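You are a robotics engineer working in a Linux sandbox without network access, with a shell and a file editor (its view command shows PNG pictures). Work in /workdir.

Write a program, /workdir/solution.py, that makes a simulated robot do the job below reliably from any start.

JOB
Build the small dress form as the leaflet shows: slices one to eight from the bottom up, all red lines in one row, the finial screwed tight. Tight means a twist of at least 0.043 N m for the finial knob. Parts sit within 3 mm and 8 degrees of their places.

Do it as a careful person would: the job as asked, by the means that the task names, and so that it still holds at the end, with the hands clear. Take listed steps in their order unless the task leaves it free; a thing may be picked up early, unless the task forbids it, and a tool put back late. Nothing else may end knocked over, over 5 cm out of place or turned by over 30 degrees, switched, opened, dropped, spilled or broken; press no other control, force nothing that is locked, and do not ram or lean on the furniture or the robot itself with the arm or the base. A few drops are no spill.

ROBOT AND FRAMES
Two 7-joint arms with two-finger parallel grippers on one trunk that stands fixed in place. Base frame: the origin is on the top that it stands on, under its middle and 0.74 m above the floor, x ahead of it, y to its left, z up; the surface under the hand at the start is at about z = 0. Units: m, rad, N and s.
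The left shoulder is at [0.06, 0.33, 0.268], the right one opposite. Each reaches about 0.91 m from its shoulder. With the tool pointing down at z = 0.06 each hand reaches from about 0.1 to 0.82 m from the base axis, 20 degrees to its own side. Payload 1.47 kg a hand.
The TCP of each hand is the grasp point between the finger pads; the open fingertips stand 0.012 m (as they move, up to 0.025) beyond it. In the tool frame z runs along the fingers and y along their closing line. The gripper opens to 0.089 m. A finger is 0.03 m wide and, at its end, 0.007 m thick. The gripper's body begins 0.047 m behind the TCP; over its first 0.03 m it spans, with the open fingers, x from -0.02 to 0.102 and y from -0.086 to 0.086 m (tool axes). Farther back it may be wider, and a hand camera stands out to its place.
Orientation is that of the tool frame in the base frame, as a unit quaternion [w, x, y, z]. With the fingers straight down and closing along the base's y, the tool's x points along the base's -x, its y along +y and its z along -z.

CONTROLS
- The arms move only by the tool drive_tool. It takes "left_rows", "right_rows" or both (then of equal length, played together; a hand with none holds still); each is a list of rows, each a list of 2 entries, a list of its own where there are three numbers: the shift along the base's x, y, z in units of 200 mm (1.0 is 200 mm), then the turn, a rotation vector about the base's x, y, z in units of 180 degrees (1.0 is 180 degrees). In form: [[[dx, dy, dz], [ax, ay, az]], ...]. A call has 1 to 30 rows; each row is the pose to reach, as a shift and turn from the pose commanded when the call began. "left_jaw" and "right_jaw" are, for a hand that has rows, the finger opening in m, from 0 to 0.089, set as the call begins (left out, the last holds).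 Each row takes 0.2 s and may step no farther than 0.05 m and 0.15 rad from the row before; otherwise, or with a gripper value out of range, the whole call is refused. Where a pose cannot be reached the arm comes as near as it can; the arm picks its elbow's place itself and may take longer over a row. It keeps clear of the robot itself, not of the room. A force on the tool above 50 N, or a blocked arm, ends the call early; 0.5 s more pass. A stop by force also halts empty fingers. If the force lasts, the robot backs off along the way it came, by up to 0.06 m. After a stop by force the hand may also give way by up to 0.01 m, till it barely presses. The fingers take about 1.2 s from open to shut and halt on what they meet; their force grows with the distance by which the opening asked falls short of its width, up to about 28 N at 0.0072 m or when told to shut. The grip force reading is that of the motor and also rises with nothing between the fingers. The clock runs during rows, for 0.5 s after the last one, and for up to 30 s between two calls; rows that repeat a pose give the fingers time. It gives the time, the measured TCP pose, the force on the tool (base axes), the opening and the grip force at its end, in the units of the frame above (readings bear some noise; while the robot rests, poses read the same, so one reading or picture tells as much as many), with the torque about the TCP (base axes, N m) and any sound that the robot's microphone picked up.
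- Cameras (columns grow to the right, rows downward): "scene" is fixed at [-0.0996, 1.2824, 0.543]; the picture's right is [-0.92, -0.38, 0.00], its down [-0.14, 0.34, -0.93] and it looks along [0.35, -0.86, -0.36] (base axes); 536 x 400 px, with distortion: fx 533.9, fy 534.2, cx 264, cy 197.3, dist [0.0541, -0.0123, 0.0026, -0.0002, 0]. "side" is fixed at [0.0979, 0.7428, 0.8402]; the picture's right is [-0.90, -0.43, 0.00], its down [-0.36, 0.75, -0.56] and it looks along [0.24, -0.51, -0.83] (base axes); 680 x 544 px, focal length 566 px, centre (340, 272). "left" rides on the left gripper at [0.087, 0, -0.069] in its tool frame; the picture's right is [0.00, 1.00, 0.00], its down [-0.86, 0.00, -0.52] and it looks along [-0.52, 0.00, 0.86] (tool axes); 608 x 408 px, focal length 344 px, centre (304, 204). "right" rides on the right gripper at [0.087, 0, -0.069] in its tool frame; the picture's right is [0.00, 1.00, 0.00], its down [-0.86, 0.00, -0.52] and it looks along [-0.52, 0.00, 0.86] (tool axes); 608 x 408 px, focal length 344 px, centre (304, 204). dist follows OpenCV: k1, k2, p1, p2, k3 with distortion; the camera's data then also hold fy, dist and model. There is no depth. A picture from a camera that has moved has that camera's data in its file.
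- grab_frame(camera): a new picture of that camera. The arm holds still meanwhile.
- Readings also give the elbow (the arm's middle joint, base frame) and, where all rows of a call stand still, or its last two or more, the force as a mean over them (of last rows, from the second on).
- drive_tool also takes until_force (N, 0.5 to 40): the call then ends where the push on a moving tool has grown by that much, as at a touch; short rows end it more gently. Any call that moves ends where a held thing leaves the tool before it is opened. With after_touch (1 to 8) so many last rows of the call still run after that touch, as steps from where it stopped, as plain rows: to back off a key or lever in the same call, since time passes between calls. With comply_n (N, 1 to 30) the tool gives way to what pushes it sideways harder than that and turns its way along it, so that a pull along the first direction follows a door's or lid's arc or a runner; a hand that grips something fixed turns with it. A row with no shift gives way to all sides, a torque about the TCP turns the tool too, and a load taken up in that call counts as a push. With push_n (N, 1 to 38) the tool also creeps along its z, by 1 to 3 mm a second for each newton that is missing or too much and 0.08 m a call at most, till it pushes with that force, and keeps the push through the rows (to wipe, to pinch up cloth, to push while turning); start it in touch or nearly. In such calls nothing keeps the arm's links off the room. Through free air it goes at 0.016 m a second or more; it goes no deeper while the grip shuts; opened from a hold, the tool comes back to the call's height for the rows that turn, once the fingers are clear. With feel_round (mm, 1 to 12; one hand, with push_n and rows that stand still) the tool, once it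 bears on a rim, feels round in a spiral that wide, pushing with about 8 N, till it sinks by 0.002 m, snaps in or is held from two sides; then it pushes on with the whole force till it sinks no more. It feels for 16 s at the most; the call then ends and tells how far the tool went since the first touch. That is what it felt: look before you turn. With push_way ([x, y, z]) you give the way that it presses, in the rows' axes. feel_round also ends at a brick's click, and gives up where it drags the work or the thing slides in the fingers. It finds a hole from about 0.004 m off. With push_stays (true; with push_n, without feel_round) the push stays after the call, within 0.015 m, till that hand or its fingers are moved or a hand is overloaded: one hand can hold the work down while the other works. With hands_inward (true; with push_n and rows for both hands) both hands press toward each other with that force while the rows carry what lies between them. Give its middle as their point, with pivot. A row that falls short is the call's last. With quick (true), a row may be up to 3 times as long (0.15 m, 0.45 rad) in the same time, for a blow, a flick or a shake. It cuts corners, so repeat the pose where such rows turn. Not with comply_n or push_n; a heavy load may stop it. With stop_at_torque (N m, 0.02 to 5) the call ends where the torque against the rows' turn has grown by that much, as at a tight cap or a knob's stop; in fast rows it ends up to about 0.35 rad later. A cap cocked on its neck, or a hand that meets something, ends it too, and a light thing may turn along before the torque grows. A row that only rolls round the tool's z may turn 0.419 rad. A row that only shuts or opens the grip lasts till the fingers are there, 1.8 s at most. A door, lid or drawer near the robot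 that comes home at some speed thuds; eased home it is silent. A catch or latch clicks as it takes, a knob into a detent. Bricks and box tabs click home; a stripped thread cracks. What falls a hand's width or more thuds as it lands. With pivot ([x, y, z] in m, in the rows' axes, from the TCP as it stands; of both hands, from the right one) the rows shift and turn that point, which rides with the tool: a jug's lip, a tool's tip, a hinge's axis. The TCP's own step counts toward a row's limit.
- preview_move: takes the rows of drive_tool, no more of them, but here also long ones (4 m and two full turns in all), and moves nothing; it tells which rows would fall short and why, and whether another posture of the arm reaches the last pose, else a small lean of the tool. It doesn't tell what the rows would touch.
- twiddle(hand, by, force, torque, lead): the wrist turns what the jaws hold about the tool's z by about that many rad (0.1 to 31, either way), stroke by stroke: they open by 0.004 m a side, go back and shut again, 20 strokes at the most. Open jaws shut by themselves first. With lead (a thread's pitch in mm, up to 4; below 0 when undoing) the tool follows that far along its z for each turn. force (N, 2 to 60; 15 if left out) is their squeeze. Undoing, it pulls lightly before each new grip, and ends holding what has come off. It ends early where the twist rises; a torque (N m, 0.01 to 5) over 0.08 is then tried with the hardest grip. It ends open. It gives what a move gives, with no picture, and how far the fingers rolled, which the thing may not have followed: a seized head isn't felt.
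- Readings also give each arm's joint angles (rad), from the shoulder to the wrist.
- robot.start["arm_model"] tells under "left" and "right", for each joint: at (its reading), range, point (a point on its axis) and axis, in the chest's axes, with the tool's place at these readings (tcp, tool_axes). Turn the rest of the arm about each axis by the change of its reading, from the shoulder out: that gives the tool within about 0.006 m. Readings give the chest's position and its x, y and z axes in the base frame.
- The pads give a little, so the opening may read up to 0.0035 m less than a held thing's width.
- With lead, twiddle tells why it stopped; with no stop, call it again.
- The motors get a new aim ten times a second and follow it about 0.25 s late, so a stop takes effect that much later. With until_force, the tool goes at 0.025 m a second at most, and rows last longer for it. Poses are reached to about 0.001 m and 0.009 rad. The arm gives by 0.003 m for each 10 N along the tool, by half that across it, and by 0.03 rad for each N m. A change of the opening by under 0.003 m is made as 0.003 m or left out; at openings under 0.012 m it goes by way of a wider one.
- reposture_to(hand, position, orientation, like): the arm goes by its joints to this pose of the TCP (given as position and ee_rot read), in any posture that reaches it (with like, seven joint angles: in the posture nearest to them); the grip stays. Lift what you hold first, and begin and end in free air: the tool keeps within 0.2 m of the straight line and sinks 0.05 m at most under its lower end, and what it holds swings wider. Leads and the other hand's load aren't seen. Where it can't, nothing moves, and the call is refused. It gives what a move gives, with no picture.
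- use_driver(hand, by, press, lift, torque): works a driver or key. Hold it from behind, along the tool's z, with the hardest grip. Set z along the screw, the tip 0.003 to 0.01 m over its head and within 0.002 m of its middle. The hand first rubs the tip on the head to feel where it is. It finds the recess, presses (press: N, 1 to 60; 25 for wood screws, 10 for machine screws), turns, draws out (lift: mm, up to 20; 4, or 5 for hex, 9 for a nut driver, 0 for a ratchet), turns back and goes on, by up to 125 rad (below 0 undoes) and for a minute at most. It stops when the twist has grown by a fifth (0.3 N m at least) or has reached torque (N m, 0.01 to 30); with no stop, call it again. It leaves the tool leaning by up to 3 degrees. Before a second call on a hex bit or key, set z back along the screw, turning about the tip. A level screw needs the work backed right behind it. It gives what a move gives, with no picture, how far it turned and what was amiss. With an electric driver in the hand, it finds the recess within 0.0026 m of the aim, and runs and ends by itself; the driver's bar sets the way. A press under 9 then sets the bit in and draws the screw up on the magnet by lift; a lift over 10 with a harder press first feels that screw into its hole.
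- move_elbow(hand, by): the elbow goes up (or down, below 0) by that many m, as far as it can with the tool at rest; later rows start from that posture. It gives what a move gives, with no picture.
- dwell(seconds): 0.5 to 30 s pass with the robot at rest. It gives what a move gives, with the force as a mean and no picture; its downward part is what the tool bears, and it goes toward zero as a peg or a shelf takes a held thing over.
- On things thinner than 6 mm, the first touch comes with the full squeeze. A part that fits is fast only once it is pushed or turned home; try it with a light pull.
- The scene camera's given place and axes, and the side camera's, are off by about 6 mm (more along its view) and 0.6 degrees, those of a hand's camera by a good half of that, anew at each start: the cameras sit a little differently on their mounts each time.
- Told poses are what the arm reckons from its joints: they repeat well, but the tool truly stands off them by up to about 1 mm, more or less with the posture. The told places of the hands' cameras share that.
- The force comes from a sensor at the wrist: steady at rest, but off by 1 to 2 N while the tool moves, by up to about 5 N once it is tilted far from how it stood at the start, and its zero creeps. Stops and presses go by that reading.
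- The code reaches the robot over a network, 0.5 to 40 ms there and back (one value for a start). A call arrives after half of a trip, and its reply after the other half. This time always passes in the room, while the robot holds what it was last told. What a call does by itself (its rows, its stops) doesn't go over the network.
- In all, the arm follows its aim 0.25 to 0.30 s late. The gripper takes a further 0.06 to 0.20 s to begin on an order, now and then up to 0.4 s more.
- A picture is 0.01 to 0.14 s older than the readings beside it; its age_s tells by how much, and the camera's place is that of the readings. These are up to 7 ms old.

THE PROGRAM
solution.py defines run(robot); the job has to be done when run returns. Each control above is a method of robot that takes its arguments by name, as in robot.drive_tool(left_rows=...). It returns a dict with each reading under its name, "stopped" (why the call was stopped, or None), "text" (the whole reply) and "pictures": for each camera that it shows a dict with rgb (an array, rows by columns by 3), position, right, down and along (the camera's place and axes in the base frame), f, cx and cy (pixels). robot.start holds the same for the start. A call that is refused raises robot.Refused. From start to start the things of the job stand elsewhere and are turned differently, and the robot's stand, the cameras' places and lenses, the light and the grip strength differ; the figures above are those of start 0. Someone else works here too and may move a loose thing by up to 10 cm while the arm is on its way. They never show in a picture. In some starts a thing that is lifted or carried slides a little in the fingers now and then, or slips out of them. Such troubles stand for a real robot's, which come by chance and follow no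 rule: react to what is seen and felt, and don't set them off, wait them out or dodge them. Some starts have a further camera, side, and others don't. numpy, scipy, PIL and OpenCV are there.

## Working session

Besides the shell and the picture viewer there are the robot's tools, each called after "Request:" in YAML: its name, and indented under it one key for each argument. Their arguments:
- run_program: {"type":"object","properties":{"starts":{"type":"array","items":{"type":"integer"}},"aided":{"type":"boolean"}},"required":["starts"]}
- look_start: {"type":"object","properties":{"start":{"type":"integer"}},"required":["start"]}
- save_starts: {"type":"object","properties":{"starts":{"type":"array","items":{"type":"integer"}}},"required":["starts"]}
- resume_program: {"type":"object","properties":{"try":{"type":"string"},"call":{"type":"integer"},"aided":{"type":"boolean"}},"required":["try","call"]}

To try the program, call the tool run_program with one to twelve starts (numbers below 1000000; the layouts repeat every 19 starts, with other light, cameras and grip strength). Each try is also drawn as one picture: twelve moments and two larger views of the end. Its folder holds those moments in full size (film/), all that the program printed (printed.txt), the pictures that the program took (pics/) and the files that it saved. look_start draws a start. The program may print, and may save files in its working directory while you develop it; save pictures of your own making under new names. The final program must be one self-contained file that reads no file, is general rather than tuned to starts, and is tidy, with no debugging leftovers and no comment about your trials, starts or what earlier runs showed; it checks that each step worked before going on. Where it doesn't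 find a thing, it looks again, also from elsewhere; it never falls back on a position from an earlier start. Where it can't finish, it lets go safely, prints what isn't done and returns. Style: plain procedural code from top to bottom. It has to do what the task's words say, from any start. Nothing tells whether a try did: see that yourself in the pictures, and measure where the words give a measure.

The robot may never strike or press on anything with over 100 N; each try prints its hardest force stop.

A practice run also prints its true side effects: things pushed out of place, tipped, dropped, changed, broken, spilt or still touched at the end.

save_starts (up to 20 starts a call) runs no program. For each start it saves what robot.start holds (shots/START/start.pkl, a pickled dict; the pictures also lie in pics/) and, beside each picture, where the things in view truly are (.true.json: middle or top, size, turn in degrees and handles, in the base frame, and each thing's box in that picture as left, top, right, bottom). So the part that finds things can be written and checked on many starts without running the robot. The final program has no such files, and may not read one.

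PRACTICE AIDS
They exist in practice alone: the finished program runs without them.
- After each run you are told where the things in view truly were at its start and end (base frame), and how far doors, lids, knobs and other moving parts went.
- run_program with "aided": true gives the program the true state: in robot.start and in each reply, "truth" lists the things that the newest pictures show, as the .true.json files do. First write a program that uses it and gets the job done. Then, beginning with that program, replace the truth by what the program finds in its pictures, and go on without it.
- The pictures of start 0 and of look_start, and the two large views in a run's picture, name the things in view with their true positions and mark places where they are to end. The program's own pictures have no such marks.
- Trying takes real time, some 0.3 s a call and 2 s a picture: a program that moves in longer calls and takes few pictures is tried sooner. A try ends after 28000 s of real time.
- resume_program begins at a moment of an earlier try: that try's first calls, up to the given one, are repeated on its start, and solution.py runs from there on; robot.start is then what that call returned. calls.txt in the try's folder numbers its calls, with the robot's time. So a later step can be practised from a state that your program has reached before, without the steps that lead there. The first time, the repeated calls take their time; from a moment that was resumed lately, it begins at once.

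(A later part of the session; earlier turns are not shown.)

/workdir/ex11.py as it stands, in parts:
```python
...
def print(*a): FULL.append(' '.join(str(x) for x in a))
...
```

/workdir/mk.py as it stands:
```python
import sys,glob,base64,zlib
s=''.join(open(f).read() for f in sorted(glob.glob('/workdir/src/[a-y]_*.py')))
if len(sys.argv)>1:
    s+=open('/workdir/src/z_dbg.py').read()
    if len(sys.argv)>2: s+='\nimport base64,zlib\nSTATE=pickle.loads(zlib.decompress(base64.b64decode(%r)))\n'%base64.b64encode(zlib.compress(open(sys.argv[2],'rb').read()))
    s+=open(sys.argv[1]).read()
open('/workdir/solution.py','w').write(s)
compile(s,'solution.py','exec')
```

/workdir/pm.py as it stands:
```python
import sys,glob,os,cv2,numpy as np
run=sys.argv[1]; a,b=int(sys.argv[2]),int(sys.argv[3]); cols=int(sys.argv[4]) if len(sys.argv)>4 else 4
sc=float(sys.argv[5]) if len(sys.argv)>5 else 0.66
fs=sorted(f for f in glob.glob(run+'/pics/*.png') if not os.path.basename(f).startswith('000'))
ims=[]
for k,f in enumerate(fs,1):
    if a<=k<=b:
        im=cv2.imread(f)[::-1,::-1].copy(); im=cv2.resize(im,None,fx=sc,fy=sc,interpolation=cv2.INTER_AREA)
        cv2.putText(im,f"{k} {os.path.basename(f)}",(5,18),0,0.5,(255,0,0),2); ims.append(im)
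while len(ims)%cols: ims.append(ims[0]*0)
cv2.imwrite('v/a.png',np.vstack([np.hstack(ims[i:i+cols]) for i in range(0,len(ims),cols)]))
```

Request:
run_program:
  starts: [163,164,165,166,167,168,169,170,171,172,173,174]

```text
start 163: the program ran to its end; ended at 797 s after 490 calls; force stops 0; side effects: none; picture: runs/048_start163/film.png
truly, at the start (base frame, m): dress form foot middle [0.33, 0.102, 0.015], turned -100.0 degrees; turned stem middle [0.255, -0.055, 0.024], turned -90.0 degrees; oval plate middle [0.272, 0.273, 0.016], turned -90.0 degrees; thigh slice middle [0.34, -0.081, 0.019], turned -104.0 degrees; hip slice middle [0.445, 0.397, 0.019], turned -97.0 degrees; high hip slice middle [0.429, -0.179, 0.019], turned -81.0 degrees; waist slice middle [0.356, 0.273, 0.019], turned -93.0 degrees; midriff slice middle [0.338, -0.179, 0.019], turned -84.0 degrees; bust slice middle [0.183, 0.39, 0.013], turned -20.0 degrees; chest slice middle [0.423, -0.055, 0.019], turned -88.0 degrees; shoulder slice middle [0.356, 0.397, 0.019], turned -82.0 degrees; neck block middle [0.43, 0.279, 0.018], turned 66.0 degrees; finial knob middle [0.23, -0.165, 0.017], turned -117.0 degrees; slice tray middle [0.357, 0.335, 0.005], turned -90.0 degrees; dress form leaflet middle [0.618, 0.129, 0.133], turned -92.0 degrees; stem tray middle [0.341, -0.117, 0.005], turned -90.0 degrees
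truly, at the end (base frame, m): dress form foot middle [0.33, 0.102, 0.015], turned -100.0 degrees; turned stem middle [0.331, 0.102, 0.036], turned -100.0 degrees; oval plate middle [0.332, 0.102, 0.056], turned -100.0 degrees; thigh slice middle [0.333, 0.102, 0.071], turned -100.0 degrees; hip slice middle [0.333, 0.102, 0.089], turned -100.0 degrees; high hip slice middle [0.333, 0.103, 0.107], turned -100.0 degrees; waist slice middle [0.331, 0.103, 0.124], turned -100.0 degrees; midriff slice middle [0.328, 0.103, 0.142], turned -99.0 degrees; bust slice middle [0.326, 0.103, 0.16], turned -99.0 degrees; chest slice middle [0.326, 0.103, 0.178], turned -99.0 degrees; shoulder slice middle [0.33, 0.102, 0.196], turned -100.0 degrees; neck block middle [0.331, 0.102, 0.213], turned -8.0 degrees; finial knob middle [0.331, 0.102, 0.228], turned -65.0 degrees; yellow t-shirt middle [0.341, 0.657, 0.032], its own corners (two of the hem, then the upper outer ends) [[0.337, 0.736, 0.001], [0.345, 0.664, 0.001], [0.243, 0.608, 0.001], [0.418, 0.712, 0.001]], the middle of its top edge [0.318, 0.573, 0.005], 20% lying open; slice tray middle [0.357, 0.335, 0.005], turned -90.0 degrees; stem tray middle [0.341, -0.117, 0.005], turned -90.0 degrees
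The right hand has lost hold of: slice 7
The dress form is built and its finial is tight.

start 164: the program ran to its end; ended at 706 s after 396 calls; force stops 1, the hardest at 50 N; side effects: none; picture: runs/048_start164/film.png
truly, at the start (base frame, m): dress form foot middle [0.351, 0.104, 0.015], turned -163.0 degrees; turned stem middle [0.138, -0.04, 0.018], turned -145.0 degrees; oval plate middle [0.272, 0.273, 0.016], turned -90.0 degrees; thigh slice middle [0.282, -0.101, 0.019], turned -74.0 degrees; hip slice middle [0.445, 0.397, 0.019], turned -97.0 degrees; high hip slice middle [0.444, -0.177, 0.019], turned -81.0 degrees; waist slice middle [0.361, 0.249, 0.019], turned -25.0 degrees; midriff slice middle [0.354, -0.209, 0.019], turned -152.0 degrees; bust slice middle [0.266, 0.398, 0.019], turned -99.0 degrees; chest slice middle [0.438, -0.053, 0.019], turned -88.0 degrees; shoulder slice middle [0.356, 0.397, 0.019], turned -82.0 degrees; neck block middle [0.442, 0.307, 0.018], turned -44.0 degrees; finial knob middle [0.436, -0.264, 0.011], turned 54.0 degrees; dress form leaflet middle [0.616, 0.085, 0.133], turned -87.0 degrees; slice tray middle [0.357, 0.335, 0.005], turned -90.0 degrees; stem tray middle [0.357, -0.115, 0.005], turned -90.0 degrees
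truly, at the end (base frame, m): dress form foot middle [0.351, 0.104, 0.015], turned -163.0 degrees; turned stem middle [0.351, 0.104, 0.036], turned -162.0 degrees; oval plate middle [0.351, 0.103, 0.056], turned -163.0 degrees; thigh slice middle [0.351, 0.103, 0.071], turned -162.0 degrees; hip slice middle [0.351, 0.103, 0.089], turned -162.0 degrees; high hip slice middle [0.351, 0.104, 0.107], turned -162.0 degrees; waist slice middle [0.35, 0.106, 0.124], turned -162.0 degrees; midriff slice middle [0.35, 0.108, 0.142], turned -161.0 degrees; bust slice middle [0.349, 0.11, 0.16], turned -160.0 degrees; chest slice middle [0.349, 0.11, 0.178], turned -162.0 degrees; shoulder slice middle [0.35, 0.106, 0.196], turned -164.0 degrees; neck block middle [0.351, 0.105, 0.213], turned -73.0 degrees; finial knob middle [0.351, 0.105, 0.228], turned 71.0 degrees; yellow t-shirt middle [0.341, 0.657, 0.032], its own corners (two of the hem, then the upper outer ends) [[0.337, 0.736, 0.001], [0.345, 0.664, 0.001], [0.243, 0.608, 0.001], [0.418, 0.712, 0.001]], the middle of its top edge [0.318, 0.573, 0.005], 20% lying open; slice tray middle [0.357, 0.335, 0.005], turned -90.0 degrees; stem tray middle [0.357, -0.115, 0.005], turned -90.0 degrees
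The dress form is built and its finial is tight.

start 165: the program ran to its end; ended at 774 s after 453 calls; force stops 0; side effects: none; picture: runs/048_start165/film.png
truly, at the start (base frame, m): dress form foot middle [0.351, 0.014, 0.015], turned -15.0 degrees; turned stem middle [0.145, -0.104, 0.018], turned 161.0 degrees; oval plate middle [0.266, 0.173, 0.016], turned -88.0 degrees; thigh slice middle [0.376, -0.184, 0.019], turned -91.0 degrees; hip slice middle [0.436, 0.301, 0.019], turned -95.0 degrees; high hip slice middle [0.449, -0.283, 0.019], turned 161.0 degrees; waist slice middle [0.37, 0.166, 0.019], turned 170.0 degrees; midriff slice middle [0.343, -0.279, 0.019], turned 115.0 degrees; bust slice middle [0.184, 0.286, 0.013], turned 74.0 degrees; chest slice middle [0.455, -0.192, 0.019], turned -93.0 degrees; shoulder slice middle [0.347, 0.299, 0.019], turned -80.0 degrees; neck block middle [0.437, 0.178, 0.018], turned -89.0 degrees; finial knob middle [0.278, -0.232, 0.017], turned 123.0 degrees; dress form leaflet middle [0.626, 0.009, 0.133], turned -90.0 degrees; slice tray middle [0.35, 0.237, 0.005], turned -89.0 degrees; stem tray middle [0.368, -0.246, 0.005], turned -95.0 degrees
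truly, at the end (base frame, m): dress form foot middle [0.351, 0.014, 0.015], turned -15.0 degrees; turned stem middle [0.351, 0.014, 0.036], turned 166.0 degrees; oval plate middle [0.352, 0.015, 0.056], turned -14.0 degrees; thigh slice middle [0.352, 0.016, 0.071], turned -14.0 degrees; hip slice middle [0.353, 0.016, 0.089], turned -14.0 degrees; high hip slice middle [0.352, 0.016, 0.107], turned -14.0 degrees; waist slice middle [0.352, 0.014, 0.124], turned -13.0 degrees; midriff slice middle [0.351, 0.012, 0.142], turned -12.0 degrees; bust slice middle [0.35, 0.01, 0.16], turned -12.0 degrees; chest slice middle [0.35, 0.01, 0.178], turned -12.0 degrees; shoulder slice middle [0.351, 0.013, 0.196], turned -14.0 degrees; neck block middle [0.351, 0.014, 0.213], turned -102.0 degrees; finial knob middle [0.351, 0.014, 0.228], turned -155.0 degrees; yellow t-shirt middle [0.341, 0.557, 0.032], its own corners (two of the hem, then the upper outer ends) [[0.337, 0.636, 0.001], [0.345, 0.564, 0.001], [0.243, 0.508, 0.001], [0.418, 0.612, 0.001]], the middle of its top edge [0.318, 0.473, 0.005], 20% lying open; stem tray middle [0.368, -0.246, 0.005], turned -95.0 degrees; slice tray middle [0.35, 0.237, 0.005], turned -89.0 degrees
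The left hand has lost hold of: slice 6
The dress form is built and its finial is tight.

start 166: the program ran to its end; ended at 771 s after 466 calls; force stops 0; side effects: none; picture: runs/048_start166/film.png
truly, at the start (base frame, m): dress form foot middle [0.254, 0.015, 0.015], turned 24.0 degrees; turned stem middle [0.054, -0.158, 0.018], turned -131.0 degrees; oval plate middle [0.172, 0.173, 0.016], turned -90.0 degrees; thigh slice middle [0.277, -0.164, 0.019], turned -89.0 degrees; hip slice middle [0.345, 0.297, 0.019], turned -97.0 degrees; high hip slice middle [0.357, -0.292, 0.019], turned -84.0 degrees; waist slice middle [0.242, 0.148, 0.019], turned -90.0 degrees; midriff slice middle [0.267, -0.288, 0.019], turned -87.0 degrees; bust slice middle [0.068, 0.197, 0.013], turned 18.0 degrees; chest slice middle [0.357, -0.168, 0.019], turned -91.0 degrees; shoulder slice middle [0.2, 0.29, 0.019], turned -142.0 degrees; neck block middle [0.315, 0.182, 0.018], turned 114.0 degrees; finial knob middle [0.168, -0.203, 0.017], turned -51.0 degrees; dress form leaflet middle [0.529, -0.001, 0.133], turned -89.0 degrees; stem tray middle [0.273, -0.226, 0.005], turned -93.0 degrees; slice tray middle [0.257, 0.235, 0.005], turned -90.0 degrees
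truly, at the end (base frame, m): dress form foot middle [0.254, 0.015, 0.015], turned 24.0 degrees; turned stem middle [0.254, 0.015, 0.036], turned -154.0 degrees; oval plate middle [0.254, 0.016, 0.056], turned 26.0 degrees; thigh slice middle [0.254, 0.017, 0.071], turned 27.0 degrees; hip slice middle [0.253, 0.016, 0.089], turned 27.0 degrees; high hip slice middle [0.253, 0.016, 0.107], turned 26.0 degrees; waist slice middle [0.254, 0.015, 0.124], turned 26.0 degrees; midriff slice middle [0.255, 0.012, 0.142], turned 26.0 degrees; bust slice middle [0.256, 0.01, 0.16], turned 27.0 degrees; chest slice middle [0.256, 0.011, 0.178], turned 26.0 degrees; shoulder slice middle [0.254, 0.014, 0.196], turned 24.0 degrees; neck block middle [0.253, 0.015, 0.213], turned 116.0 degrees; finial knob middle [0.253, 0.015, 0.228], turned 11.0 degrees; yellow t-shirt middle [0.241, 0.557, 0.032], its own corners (two of the hem, then the upper outer ends) [[0.237, 0.636, 0.001], [0.245, 0.564, 0.001], [0.143, 0.508, 0.001], [0.318, 0.612, 0.001]], the middle of its top edge [0.218, 0.473, 0.005], 20% lying open; stem tray middle [0.273, -0.226, 0.005], turned -93.0 degrees; slice tray middle [0.257, 0.235, 0.005], turned -90.0 degrees
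The dress form is built and its finial is tight.

start 167: the program ran to its end; ended at 781 s after 464 calls; force stops 0; side effects: none; picture: runs/048_start167/film.png
truly, at the start (base frame, m): dress form foot middle [0.345, 0.114, 0.015], turned 8.0 degrees; turned stem middle [0.271, -0.053, 0.024], turned -90.0 degrees; oval plate middle [0.272, 0.273, 0.016], turned -90.0 degrees; thigh slice middle [0.359, -0.053, 0.019], turned -86.0 degrees; hip slice middle [0.445, 0.397, 0.019], turned -97.0 degrees; high hip slice middle [0.338, -0.145, 0.019], turned -15.0 degrees; waist slice middle [0.353, 0.248, 0.019], turned 176.0 degrees; midriff slice middle [0.248, -0.268, 0.013], turned 174.0 degrees; bust slice middle [0.285, 0.428, 0.019], turned 178.0 degrees; chest slice middle [0.458, -0.141, 0.019], turned 96.0 degrees; shoulder slice middle [0.144, 0.44, 0.013], turned -126.0 degrees; neck block middle [0.414, 0.282, 0.018], turned 89.0 degrees; finial knob middle [0.314, -0.269, 0.011], turned -121.0 degrees; stem tray middle [0.357, -0.115, 0.005], turned -90.0 degrees; dress form leaflet middle [0.625, 0.07, 0.133], turned -89.0 degrees; slice tray middle [0.357, 0.335, 0.005], turned -90.0 degrees
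truly, at the end (base frame, m): dress form foot middle [0.345, 0.114, 0.015], turned 8.0 degrees; turned stem middle [0.345, 0.114, 0.036], turned -82.0 degrees; oval plate middle [0.345, 0.115, 0.056], turned 8.0 degrees; thigh slice middle [0.345, 0.116, 0.071], turned 8.0 degrees; hip slice middle [0.345, 0.116, 0.089], turned 8.0 degrees; high hip slice middle [0.345, 0.115, 0.107], turned 8.0 degrees; waist slice middle [0.345, 0.114, 0.124], turned 8.0 degrees; midriff slice middle [0.345, 0.111, 0.142], turned 10.0 degrees; bust slice middle [0.346, 0.109, 0.16], turned 10.0 degrees; chest slice middle [0.345, 0.109, 0.178], turned 10.0 degrees; shoulder slice middle [0.345, 0.113, 0.196], turned 8.0 degrees; neck block middle [0.345, 0.114, 0.213], turned 9.0 degrees; finial knob middle [0.345, 0.114, 0.228], turned -141.0 degrees; yellow t-shirt middle [0.341, 0.657, 0.032], its own corners (two of the hem, then the upper outer ends) [[0.337, 0.736, 0.001], [0.345, 0.664, 0.001], [0.243, 0.608, 0.001], [0.418, 0.712, 0.001]], the middle of its top edge [0.318, 0.573, 0.005], 20% lying open; stem tray middle [0.357, -0.115, 0.005], turned -90.0 degrees; slice tray middle [0.357, 0.335, 0.005], turned -90.0 degrees
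The dress form is built and its finial is tight.

start 168: the program ran to its end; ended at 763 s after 465 calls; force stops 0; side effects: none; picture: runs/048_start168/film.png
truly, at the start (base frame, m): dress form foot middle [0.316, 0.217, 0.015], turned -69.0 degrees; turned stem middle [0.127, 0.042, 0.018], turned 119.0 degrees; oval plate middle [0.272, 0.373, 0.016], turned -90.0 degrees; thigh slice middle [0.359, 0.047, 0.019], turned -86.0 degrees; hip slice middle [0.445, 0.497, 0.019], turned -97.0 degrees; high hip slice middle [0.265, -0.068, 0.019], turned -40.0 degrees; waist slice middle [0.356, 0.373, 0.019], turned -93.0 degrees; midriff slice middle [0.354, -0.077, 0.019], turned -84.0 degrees; bust slice middle [0.146, 0.455, 0.013], turned 78.0 degrees; chest slice middle [0.45, -0.012, 0.019], turned 119.0 degrees; shoulder slice middle [0.356, 0.497, 0.019], turned -82.0 degrees; neck block middle [0.443, 0.373, 0.018], turned -90.0 degrees; finial knob middle [0.326, -0.159, 0.011], turned -170.0 degrees; stem tray middle [0.357, -0.015, 0.005], turned -90.0 degrees; slice tray middle [0.357, 0.435, 0.005], turned -90.0 degrees; dress form leaflet middle [0.617, 0.224, 0.133], turned -91.0 degrees
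truly, at the end (base frame, m): dress form foot middle [0.396, 0.2, 0.015], turned -68.0 degrees; turned stem middle [0.396, 0.2, 0.036], turned 113.0 degrees; oval plate middle [0.396, 0.2, 0.056], turned -67.0 degrees; thigh slice middle [0.397, 0.201, 0.071], turned -67.0 degrees; hip slice middle [0.397, 0.201, 0.089], turned -67.0 degrees; high hip slice middle [0.397, 0.201, 0.107], turned -66.0 degrees; waist slice middle [0.395, 0.201, 0.124], turned -66.0 degrees; midriff slice middle [0.393, 0.199, 0.142], turned -66.0 degrees; bust slice middle [0.391, 0.198, 0.16], turned -66.0 degrees; chest slice middle [0.391, 0.199, 0.178], turned -66.0 degrees; shoulder slice middle [0.394, 0.201, 0.196], turned -67.0 degrees; neck block middle [0.395, 0.201, 0.213], turned -156.0 degrees; finial knob middle [0.395, 0.201, 0.228], turned 156.0 degrees; yellow t-shirt middle [0.341, 0.757, 0.032], its own corners (two of the hem, then the upper outer ends) [[0.337, 0.836, 0.001], [0.345, 0.764, 0.001], [0.243, 0.708, 0.001], [0.418, 0.812, 0.001]], the middle of its top edge [0.318, 0.673, 0.005], 20% lying open; slice tray middle [0.357, 0.435, 0.005], turned -90.0 degrees; stem tray middle [0.357, -0.015, 0.005], turned -90.0 degrees
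The dress form is built and its finial is tight.

start 169: the program ran to its end; ended at 588 s after 321 calls; force stops 0; side effects: none; picture: runs/048_start169/film.png
truly, at the start (base frame, m): dress form foot middle [0.333, 0.169, 0.015], turned 106.0 degrees; turned stem middle [0.201, -0.003, 0.024], turned -89.0 degrees; oval plate middle [0.222, 0.323, 0.016], turned -90.0 degrees; thigh slice middle [0.284, -0.01, 0.019], turned 2.0 degrees; hip slice middle [0.395, 0.447, 0.019], turned -97.0 degrees; high hip slice middle [0.339, -0.15, 0.019], turned 104.0 degrees; waist slice middle [0.31, 0.295, 0.019], turned -108.0 degrees; midriff slice middle [0.208, -0.149, 0.019], turned 59.0 degrees; bust slice middle [0.106, 0.464, 0.013], turned -31.0 degrees; chest slice middle [0.368, -0.002, 0.019], turned -87.0 degrees; shoulder slice middle [0.307, 0.463, 0.019], turned -87.0 degrees; neck block middle [0.399, 0.341, 0.018], turned 7.0 degrees; finial knob middle [0.2, -0.066, 0.017], turned 149.0 degrees; stem tray middle [0.288, -0.065, 0.005], turned -89.0 degrees; slice tray middle [0.307, 0.385, 0.005], turned -90.0 degrees; dress form leaflet middle [0.566, 0.169, 0.133], turned -90.0 degrees
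truly, at the end (base frame, m): dress form foot middle [0.333, 0.169, 0.015], turned 106.0 degrees; turned stem middle [0.254, 0.088, 0.014], turned 115.0 degrees; oval plate middle [0.222, 0.323, 0.016], turned -90.0 degrees; thigh slice middle [0.284, -0.01, 0.019], turned 2.0 degrees; hip slice middle [0.395, 0.447, 0.019], turned -97.0 degrees; high hip slice middle [0.339, -0.15, 0.019], turned 104.0 degrees; waist slice middle [0.31, 0.295, 0.019], turned -108.0 degrees; midriff slice middle [0.208, -0.149, 0.019], turned 59.0 degrees; bust slice middle [0.106, 0.464, 0.013], turned -31.0 degrees; chest slice middle [0.368, -0.002, 0.019], turned -87.0 degrees; shoulder slice middle [0.307, 0.463, 0.019], turned -87.0 degrees; neck block middle [0.399, 0.341, 0.018], turned 7.0 degrees; finial knob middle [0.2, -0.066, 0.017], turned 149.0 degrees; yellow t-shirt middle [0.291, 0.707, 0.032], its own corners (two of the hem, then the upper outer ends) [[0.287, 0.786, 0.001], [0.295, 0.714, 0.001], [0.193, 0.658, 0.001], [0.368, 0.762, 0.001]], the middle of its top edge [0.268, 0.623, 0.005], 20% lying open; stem tray middle [0.288, -0.065, 0.005], turned -89.0 degrees; slice tray middle [0.307, 0.385, 0.005], turned -90.0 degrees
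The right hand has lost hold of: stem
Not done: these parts are not on the form: stem, plate, slice 1, slice 2, slice 3, slice 4, slice 5, slice 6, slice 7, slice 8, neck block, finial

start 170: the program ran to its end; ended at 942 s after 559 calls; force stops 0; side effects: none; picture: runs/048_start170/film.png
truly, at the start (base frame, m): dress form foot middle [0.363, -0.001, 0.015], turned -178.0 degrees; turned stem middle [0.198, -0.158, 0.018], turned 79.0 degrees; oval plate middle [0.272, 0.173, 0.016], turned -90.0 degrees; thigh slice middle [0.371, -0.163, 0.019], turned -82.0 degrees; hip slice middle [0.445, 0.297, 0.019], turned -97.0 degrees; high hip slice middle [0.465, -0.281, 0.019], turned -77.0 degrees; waist slice middle [0.356, 0.173, 0.019], turned -93.0 degrees; midriff slice middle [0.375, -0.287, 0.019], turned -80.0 degrees; bust slice middle [0.154, 0.229, 0.013], turned 8.0 degrees; chest slice middle [0.45, -0.158, 0.019], turned -84.0 degrees; shoulder slice middle [0.356, 0.297, 0.019], turned -82.0 degrees; neck block middle [0.438, 0.143, 0.018], turned -178.0 degrees; finial knob middle [0.296, -0.34, 0.017], turned 19.0 degrees; stem tray middle [0.373, -0.225, 0.005], turned -86.0 degrees; dress form leaflet middle [0.632, 0.036, 0.133], turned -91.0 degrees; slice tray middle [0.357, 0.235, 0.005], turned -90.0 degrees
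truly, at the end (base frame, m): dress form foot middle [0.299, 0.025, 0.015], turned -178.0 degrees; turned stem middle [0.299, 0.025, 0.036], turned 92.0 degrees; oval plate middle [0.3, 0.024, 0.056], turned -178.0 degrees; thigh slice middle [0.3, 0.023, 0.071], turned -178.0 degrees; hip slice middle [0.3, 0.023, 0.089], turned -176.0 degrees; high hip slice middle [0.3, 0.024, 0.107], turned -178.0 degrees; waist slice middle [0.3, 0.026, 0.124], turned -177.0 degrees; midriff slice middle [0.299, 0.028, 0.142], turned -176.0 degrees; bust slice middle [0.299, 0.03, 0.16], turned -175.0 degrees; chest slice middle [0.299, 0.03, 0.178], turned -177.0 degrees; shoulder slice middle [0.299, 0.026, 0.196], turned -179.0 degrees; neck block middle [0.299, 0.025, 0.213], turned 92.0 degrees; finial knob middle [0.299, 0.025, 0.228], turned 60.0 degrees; yellow t-shirt middle [0.341, 0.557, 0.032], its own corners (two of the hem, then the upper outer ends) [[0.337, 0.636, 0.001], [0.345, 0.564, 0.001], [0.243, 0.508, 0.001], [0.418, 0.612, 0.001]], the middle of its top edge [0.318, 0.473, 0.005], 20% lying open; slice tray middle [0.357, 0.235, 0.005], turned -90.0 degrees; stem tray middle [0.373, -0.225, 0.005], turned -86.0 degrees
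The left hand has lost hold of: plate
The right hand has lost hold of: finial
The dress form is built and its finial is tight.

start 171: the program ran to its end; ended at 727 s after 432 calls; force stops 0; side effects: none; picture: runs/048_start171/film.png
truly, at the start (base frame, m): dress form foot middle [0.338, 0.162, 0.015], turned 110.0 degrees; turned stem middle [0.237, 0.002, 0.024], turned -93.0 degrees; oval plate middle [0.222, 0.323, 0.016], turned -90.0 degrees; thigh slice middle [0.325, -0.001, 0.019], turned -89.0 degrees; hip slice middle [0.395, 0.447, 0.019], turned -97.0 degrees; high hip slice middle [0.405, -0.129, 0.019], turned -84.0 degrees; waist slice middle [0.32, 0.321, 0.019], turned 41.0 degrees; midriff slice middle [0.301, -0.222, 0.013], turned 136.0 degrees; bust slice middle [0.216, 0.448, 0.019], turned -99.0 degrees; chest slice middle [0.404, -0.005, 0.019], turned -91.0 degrees; shoulder slice middle [0.079, 0.458, 0.013], turned -35.0 degrees; neck block middle [0.327, 0.462, 0.018], turned -56.0 degrees; finial knob middle [0.216, -0.173, 0.017], turned -119.0 degrees; slice tray middle [0.307, 0.385, 0.005], turned -90.0 degrees; stem tray middle [0.32, -0.063, 0.005], turned -93.0 degrees; dress form leaflet middle [0.581, 0.117, 0.133], turned -89.0 degrees
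truly, at the end (base frame, m): dress form foot middle [0.338, 0.162, 0.015], turned 110.0 degrees; turned stem middle [0.338, 0.162, 0.036], turned -70.0 degrees; oval plate middle [0.337, 0.161, 0.056], turned 111.0 degrees; thigh slice middle [0.335, 0.161, 0.071], turned 111.0 degrees; hip slice middle [0.335, 0.161, 0.089], turned 111.0 degrees; high hip slice middle [0.335, 0.161, 0.107], turned 111.0 degrees; waist slice middle [0.337, 0.162, 0.124], turned 111.0 degrees; midriff slice middle [0.339, 0.163, 0.142], turned 111.0 degrees; bust slice middle [0.341, 0.164, 0.16], turned 111.0 degrees; chest slice middle [0.341, 0.164, 0.178], turned 111.0 degrees; shoulder slice middle [0.337, 0.162, 0.196], turned 110.0 degrees; neck block middle [0.337, 0.162, 0.213], turned -159.0 degrees; finial knob middle [0.337, 0.162, 0.228], turned -62.0 degrees; yellow t-shirt middle [0.291, 0.707, 0.032], its own corners (two of the hem, then the upper outer ends) [[0.287, 0.786, 0.001], [0.295, 0.714, 0.001], [0.193, 0.658, 0.001], [0.368, 0.762, 0.001]], the middle of its top edge [0.268, 0.623, 0.005], 20% lying open; stem tray middle [0.32, -0.063, 0.005], turned -93.0 degrees; slice tray middle [0.307, 0.385, 0.005], turned -90.0 degrees
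The dress form is built and its finial is tight.

start 172: the program ran to its end; ended at 801 s after 479 calls; force stops 0; side effects: none; picture: runs/048_start172/film.png
truly, at the start (base frame, m): dress form foot middle [0.283, -0.095, 0.015], turned -95.0 degrees; turned stem middle [0.262, -0.252, 0.024], turned -98.0 degrees; oval plate middle [0.272, 0.073, 0.016], turned -90.0 degrees; thigh slice middle [0.349, -0.263, 0.019], turned -94.0 degrees; hip slice middle [0.445, 0.197, 0.019], turned -97.0 degrees; high hip slice middle [0.419, -0.379, 0.019], turned 68.0 degrees; waist slice middle [0.356, 0.073, 0.019], turned -93.0 degrees; midriff slice middle [0.328, -0.386, 0.019], turned -92.0 degrees; bust slice middle [0.136, 0.175, 0.013], turned 75.0 degrees; chest slice middle [0.428, -0.274, 0.019], turned -96.0 degrees; shoulder slice middle [0.335, 0.17, 0.019], turned 158.0 degrees; neck block middle [0.414, 0.09, 0.018], turned 126.0 degrees; finial knob middle [0.276, -0.351, 0.017], turned 174.0 degrees; dress form leaflet middle [0.616, -0.065, 0.133], turned -89.0 degrees; slice tray middle [0.357, 0.135, 0.005], turned -90.0 degrees; stem tray middle [0.339, -0.325, 0.005], turned -98.0 degrees
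truly, at the end (base frame, m): dress form foot middle [0.284, -0.095, 0.015], turned -95.0 degrees; turned stem middle [0.284, -0.095, 0.036], turned 84.0 degrees; oval plate middle [0.285, -0.095, 0.056], turned -96.0 degrees; thigh slice middle [0.286, -0.095, 0.071], turned -96.0 degrees; hip slice middle [0.286, -0.095, 0.089], turned -96.0 degrees; high hip slice middle [0.286, -0.095, 0.107], turned -95.0 degrees; waist slice middle [0.284, -0.095, 0.124], turned -95.0 degrees; midriff slice middle [0.281, -0.095, 0.142], turned -95.0 degrees; bust slice middle [0.279, -0.095, 0.16], turned -95.0 degrees; chest slice middle [0.279, -0.095, 0.178], turned -95.0 degrees; shoulder slice middle [0.283, -0.095, 0.196], turned -96.0 degrees; neck block middle [0.284, -0.095, 0.213], turned 85.0 degrees; finial knob middle [0.284, -0.095, 0.228], turned 172.0 degrees; yellow t-shirt middle [0.341, 0.457, 0.032], its own corners (two of the hem, then the upper outer ends) [[0.337, 0.536, 0.001], [0.345, 0.464, 0.001], [0.243, 0.408, 0.001], [0.418, 0.512, 0.001]], the middle of its top edge [0.318, 0.373, 0.005], 20% lying open; stem tray middle [0.341, -0.323, 0.005], turned -98.0 degrees; slice tray middle [0.357, 0.135, 0.005], turned -90.0 degrees
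The right hand has lost hold of: stem
The dress form is built and its finial is tight.

start 173: the program ran to its end; ended at 748 s after 434 calls; force stops 1, the hardest at 50 N; side effects: none; picture: runs/048_start173/film.png
truly, at the start (base frame, m): dress form foot middle [0.378, 0.206, 0.015], turned 119.0 degrees; turned stem middle [0.162, 0.05, 0.018], turned 171.0 degrees; oval plate middle [0.272, 0.373, 0.016], turned -90.0 degrees; thigh slice middle [0.359, 0.047, 0.019], turned -86.0 degrees; hip slice middle [0.445, 0.497, 0.019], turned -97.0 degrees; high hip slice middle [0.384, -0.078, 0.019], turned 143.0 degrees; waist slice middle [0.356, 0.373, 0.019], turned -93.0 degrees; midriff slice middle [0.275, -0.002, 0.019], turned 127.0 degrees; bust slice middle [0.153, 0.46, 0.013], turned 119.0 degrees; chest slice middle [0.438, 0.047, 0.019], turned -88.0 degrees; shoulder slice middle [0.346, 0.508, 0.019], turned 95.0 degrees; neck block middle [0.458, 0.398, 0.018], turned -50.0 degrees; finial knob middle [0.311, -0.129, 0.017], turned 114.0 degrees; slice tray middle [0.357, 0.435, 0.005], turned -90.0 degrees; dress form leaflet middle [0.622, 0.242, 0.133], turned -90.0 degrees; stem tray middle [0.357, -0.015, 0.005], turned -90.0 degrees
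truly, at the end (base frame, m): dress form foot middle [0.378, 0.206, 0.015], turned 119.0 degrees; turned stem middle [0.378, 0.206, 0.036], turned 120.0 degrees; oval plate middle [0.377, 0.206, 0.056], turned 120.0 degrees; thigh slice middle [0.376, 0.205, 0.071], turned 120.0 degrees; hip slice middle [0.376, 0.204, 0.089], turned 120.0 degrees; high hip slice middle [0.377, 0.205, 0.107], turned 120.0 degrees; waist slice middle [0.378, 0.206, 0.124], turned 120.0 degrees; midriff slice middle [0.38, 0.207, 0.142], turned 119.0 degrees; bust slice middle [0.381, 0.208, 0.16], turned 120.0 degrees; chest slice middle [0.382, 0.208, 0.178], turned 120.0 degrees; shoulder slice middle [0.378, 0.207, 0.196], turned 119.0 degrees; neck block middle [0.378, 0.206, 0.213], turned -150.0 degrees; finial knob middle [0.378, 0.206, 0.228], turned 175.0 degrees; yellow t-shirt middle [0.341, 0.757, 0.032], its own corners (two of the hem, then the upper outer ends) [[0.337, 0.836, 0.001], [0.345, 0.764, 0.001], [0.243, 0.708, 0.001], [0.418, 0.812, 0.001]], the middle of its top edge [0.318, 0.673, 0.005], 20% lying open; slice tray middle [0.357, 0.435, 0.005], turned -90.0 degrees; stem tray middle [0.357, -0.015, 0.005], turned -90.0 degrees
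The dress form is built and its finial is tight.

start 174: the program ran to its end; ended at 874 s after 503 calls; force stops 0; side effects: none; picture: runs/048_start174/film.png
truly, at the start (base frame, m): dress form foot middle [0.245, 0.164, 0.015], turned 15.0 degrees; turned stem middle [0.095, 0.008, 0.018], turned -89.0 degrees; oval plate middle [0.222, 0.323, 0.016], turned -90.0 degrees; thigh slice middle [0.25, -0.014, 0.019], turned 83.0 degrees; hip slice middle [0.395, 0.447, 0.019], turned -97.0 degrees; high hip slice middle [0.397, -0.145, 0.019], turned -87.0 degrees; waist slice middle [0.306, 0.323, 0.019], turned -93.0 degrees; midriff slice middle [0.32, -0.111, 0.019], turned 83.0 degrees; bust slice middle [0.101, 0.454, 0.013], turned 160.0 degrees; chest slice middle [0.404, -0.021, 0.019], turned -94.0 degrees; shoulder slice middle [0.306, 0.447, 0.019], turned -82.0 degrees; neck block middle [0.417, 0.311, 0.018], turned -157.0 degrees; finial knob middle [0.257, -0.106, 0.017], turned 176.0 degrees; stem tray middle [0.316, -0.074, 0.005], turned -96.0 degrees; slice tray middle [0.307, 0.385, 0.005], turned -90.0 degrees; dress form leaflet middle [0.578, 0.165, 0.133], turned -90.0 degrees
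truly, at the end (base frame, m): dress form foot middle [0.245, 0.164, 0.015], turned 15.0 degrees; turned stem middle [0.245, 0.164, 0.036], turned -75.0 degrees; oval plate middle [0.244, 0.165, 0.056], turned 17.0 degrees; thigh slice middle [0.244, 0.166, 0.071], turned 17.0 degrees; hip slice middle [0.244, 0.166, 0.089], turned 17.0 degrees; high hip slice middle [0.244, 0.165, 0.107], turned 17.0 degrees; waist slice middle [0.244, 0.163, 0.124], turned 17.0 degrees; midriff slice middle [0.245, 0.16, 0.142], turned 19.0 degrees; bust slice middle [0.245, 0.158, 0.16], turned 19.0 degrees; chest slice middle [0.245, 0.158, 0.178], turned 18.0 degrees; shoulder slice middle [0.243, 0.162, 0.196], turned 16.0 degrees; neck block middle [0.243, 0.162, 0.213], turned 107.0 degrees; finial knob middle [0.243, 0.162, 0.228], turned 164.0 degrees; yellow t-shirt middle [0.291, 0.707, 0.032], its own corners (two of the hem, then the upper outer ends) [[0.287, 0.786, 0.001], [0.295, 0.714, 0.001], [0.193, 0.658, 0.001], [0.368, 0.762, 0.001]], the middle of its top edge [0.268, 0.623, 0.005], 20% lying open; stem tray middle [0.316, -0.074, 0.005], turned -96.0 degrees; slice tray middle [0.307, 0.385, 0.005], turned -90.0 degrees
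The left hand has lost hold of: plate
The dress form is built and its finial is tight.
```

```bash
cd /workdir && grep -n -i "stop\|force" runs/048_start164/calls.txt runs/048_start173/calls.txt | head; head -5 runs/048_start164/calls.txt; cat runs/048_start164/printed.txt; ls runs/048_start169/pics | wc -l; ls runs/048_start169/pics | sed -n '30,60p' | tr '\n' ' '; awk '{printf "%s ", $4=="grab_frame"?"G"$1:substr($4,1,1)}' runs/048_start169/calls.txt
```

```text
1 1.8 s drive_tool
2 3.5 s drive_tool
3 6.6 s reposture_to
4 7.9 s reposture_to
5 8.0 s grab_frame
The dress form is built and its finial is tight.
260
032_left.png 036_right.json 036_right.png 039_right.json 039_right.png 041_right.json 041_right.png 043_right.json 043_right.png 046_right.json 046_right.png 048_right.json 048_right.png 050_right.json 050_right.png 054_right.json 054_right.png 056_right.json 056_right.png 059_right.json 059_right.png 061_right.json 061_right.png 064_right.json 064_right.png 066_right.json 066_right.png 070_right.json 070_right.png 073_right.json 073_right.png d d r r r G6 r G8 r G10 r r G13 r G15 r G17 r G19 r G21 r G23 r G25 r G27 r r G30 r G32 r G34 r G36 r G38 r G40 r G42 r r G45 r G47 r G49 r G51 r G53 r G55 r r G58 r G60 r G62 r r G65 r G67 r d r G71 d G73 d d d r G78 d d G81 d d d d r G87 d G89 d d d d r d r G97 r G99 r G101 r G103 r d r G107 r G109 r G111 r r r G115 r d r G119 r G121 r G123 d r G126 r G128 r G130 r G132 r r G135 r G137 d r G140 r G142 r G144 r r G147 r G149 r G151 r G153 r G155 r G157 r G159 r G161 r G163 r G165 r G167 r r G170 r G172 r G174 r G176 r G178 d r G181 r G183 r G185 r G187 r G189 r G191 r G193 r G195 r r G198 r r G201 r G203 r r G206 r r r G210 r r G213 r r G216 r G218 r G220 r r G223 r G225 r r G228 r G230 r r G233 r r G236 d r G239 r G241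 r G243 r r G246 r G248 r G250 d r r G254 r d r G258 r G260 r G262 r G264 r G266 r G268 r G270 r r G273 r G275 r G277 r r G280 r G282 r G284 r G286 r r G289 d r G292 r G294 r G296 r G298 d r r G302 r d r G306 r G308 d r r G312 r G314 r G316 r 
```

```bash
cd /workdir && python3 mk.py ex11.py && python3 - <<'E'
import cv2,numpy as np,glob,os
fs=[f'runs/048_start169/pics/{n:03d}_{h}.png' for n in (87,89,97,99,101,103,107,109,111,115,119,121,123,126,128,130,132,135) for h in ('left','right')]
fs=[f for f in fs if os.path.exists(f)]
print([os.path.basename(f) for f in sorted(glob.glob('runs/048_start169/pics/*.png'))][30:60])
E
python3 pm.py runs/048_start169 34 49 4 0.62
```

```text
['075_right.png', '079_left.png', '081_left.png', '086_right.png', '089_right.png', '095_right.png', '098_right.png', '105_right.png', '107_right.png', '117_left.png', '119_left.png', '121_left.png', '123_left.png', '128_right.png', '130_right.png', '132_right.png', '140_left.png', '145_left.png', '147_left.png', '149_left.png', '153_left.png', '155_left.png', '157_left.png', '160_left.png', '163_right.png', '166_right.png', '169_right.png', '171_right.png', '173_right.png', '177_right.png']
```

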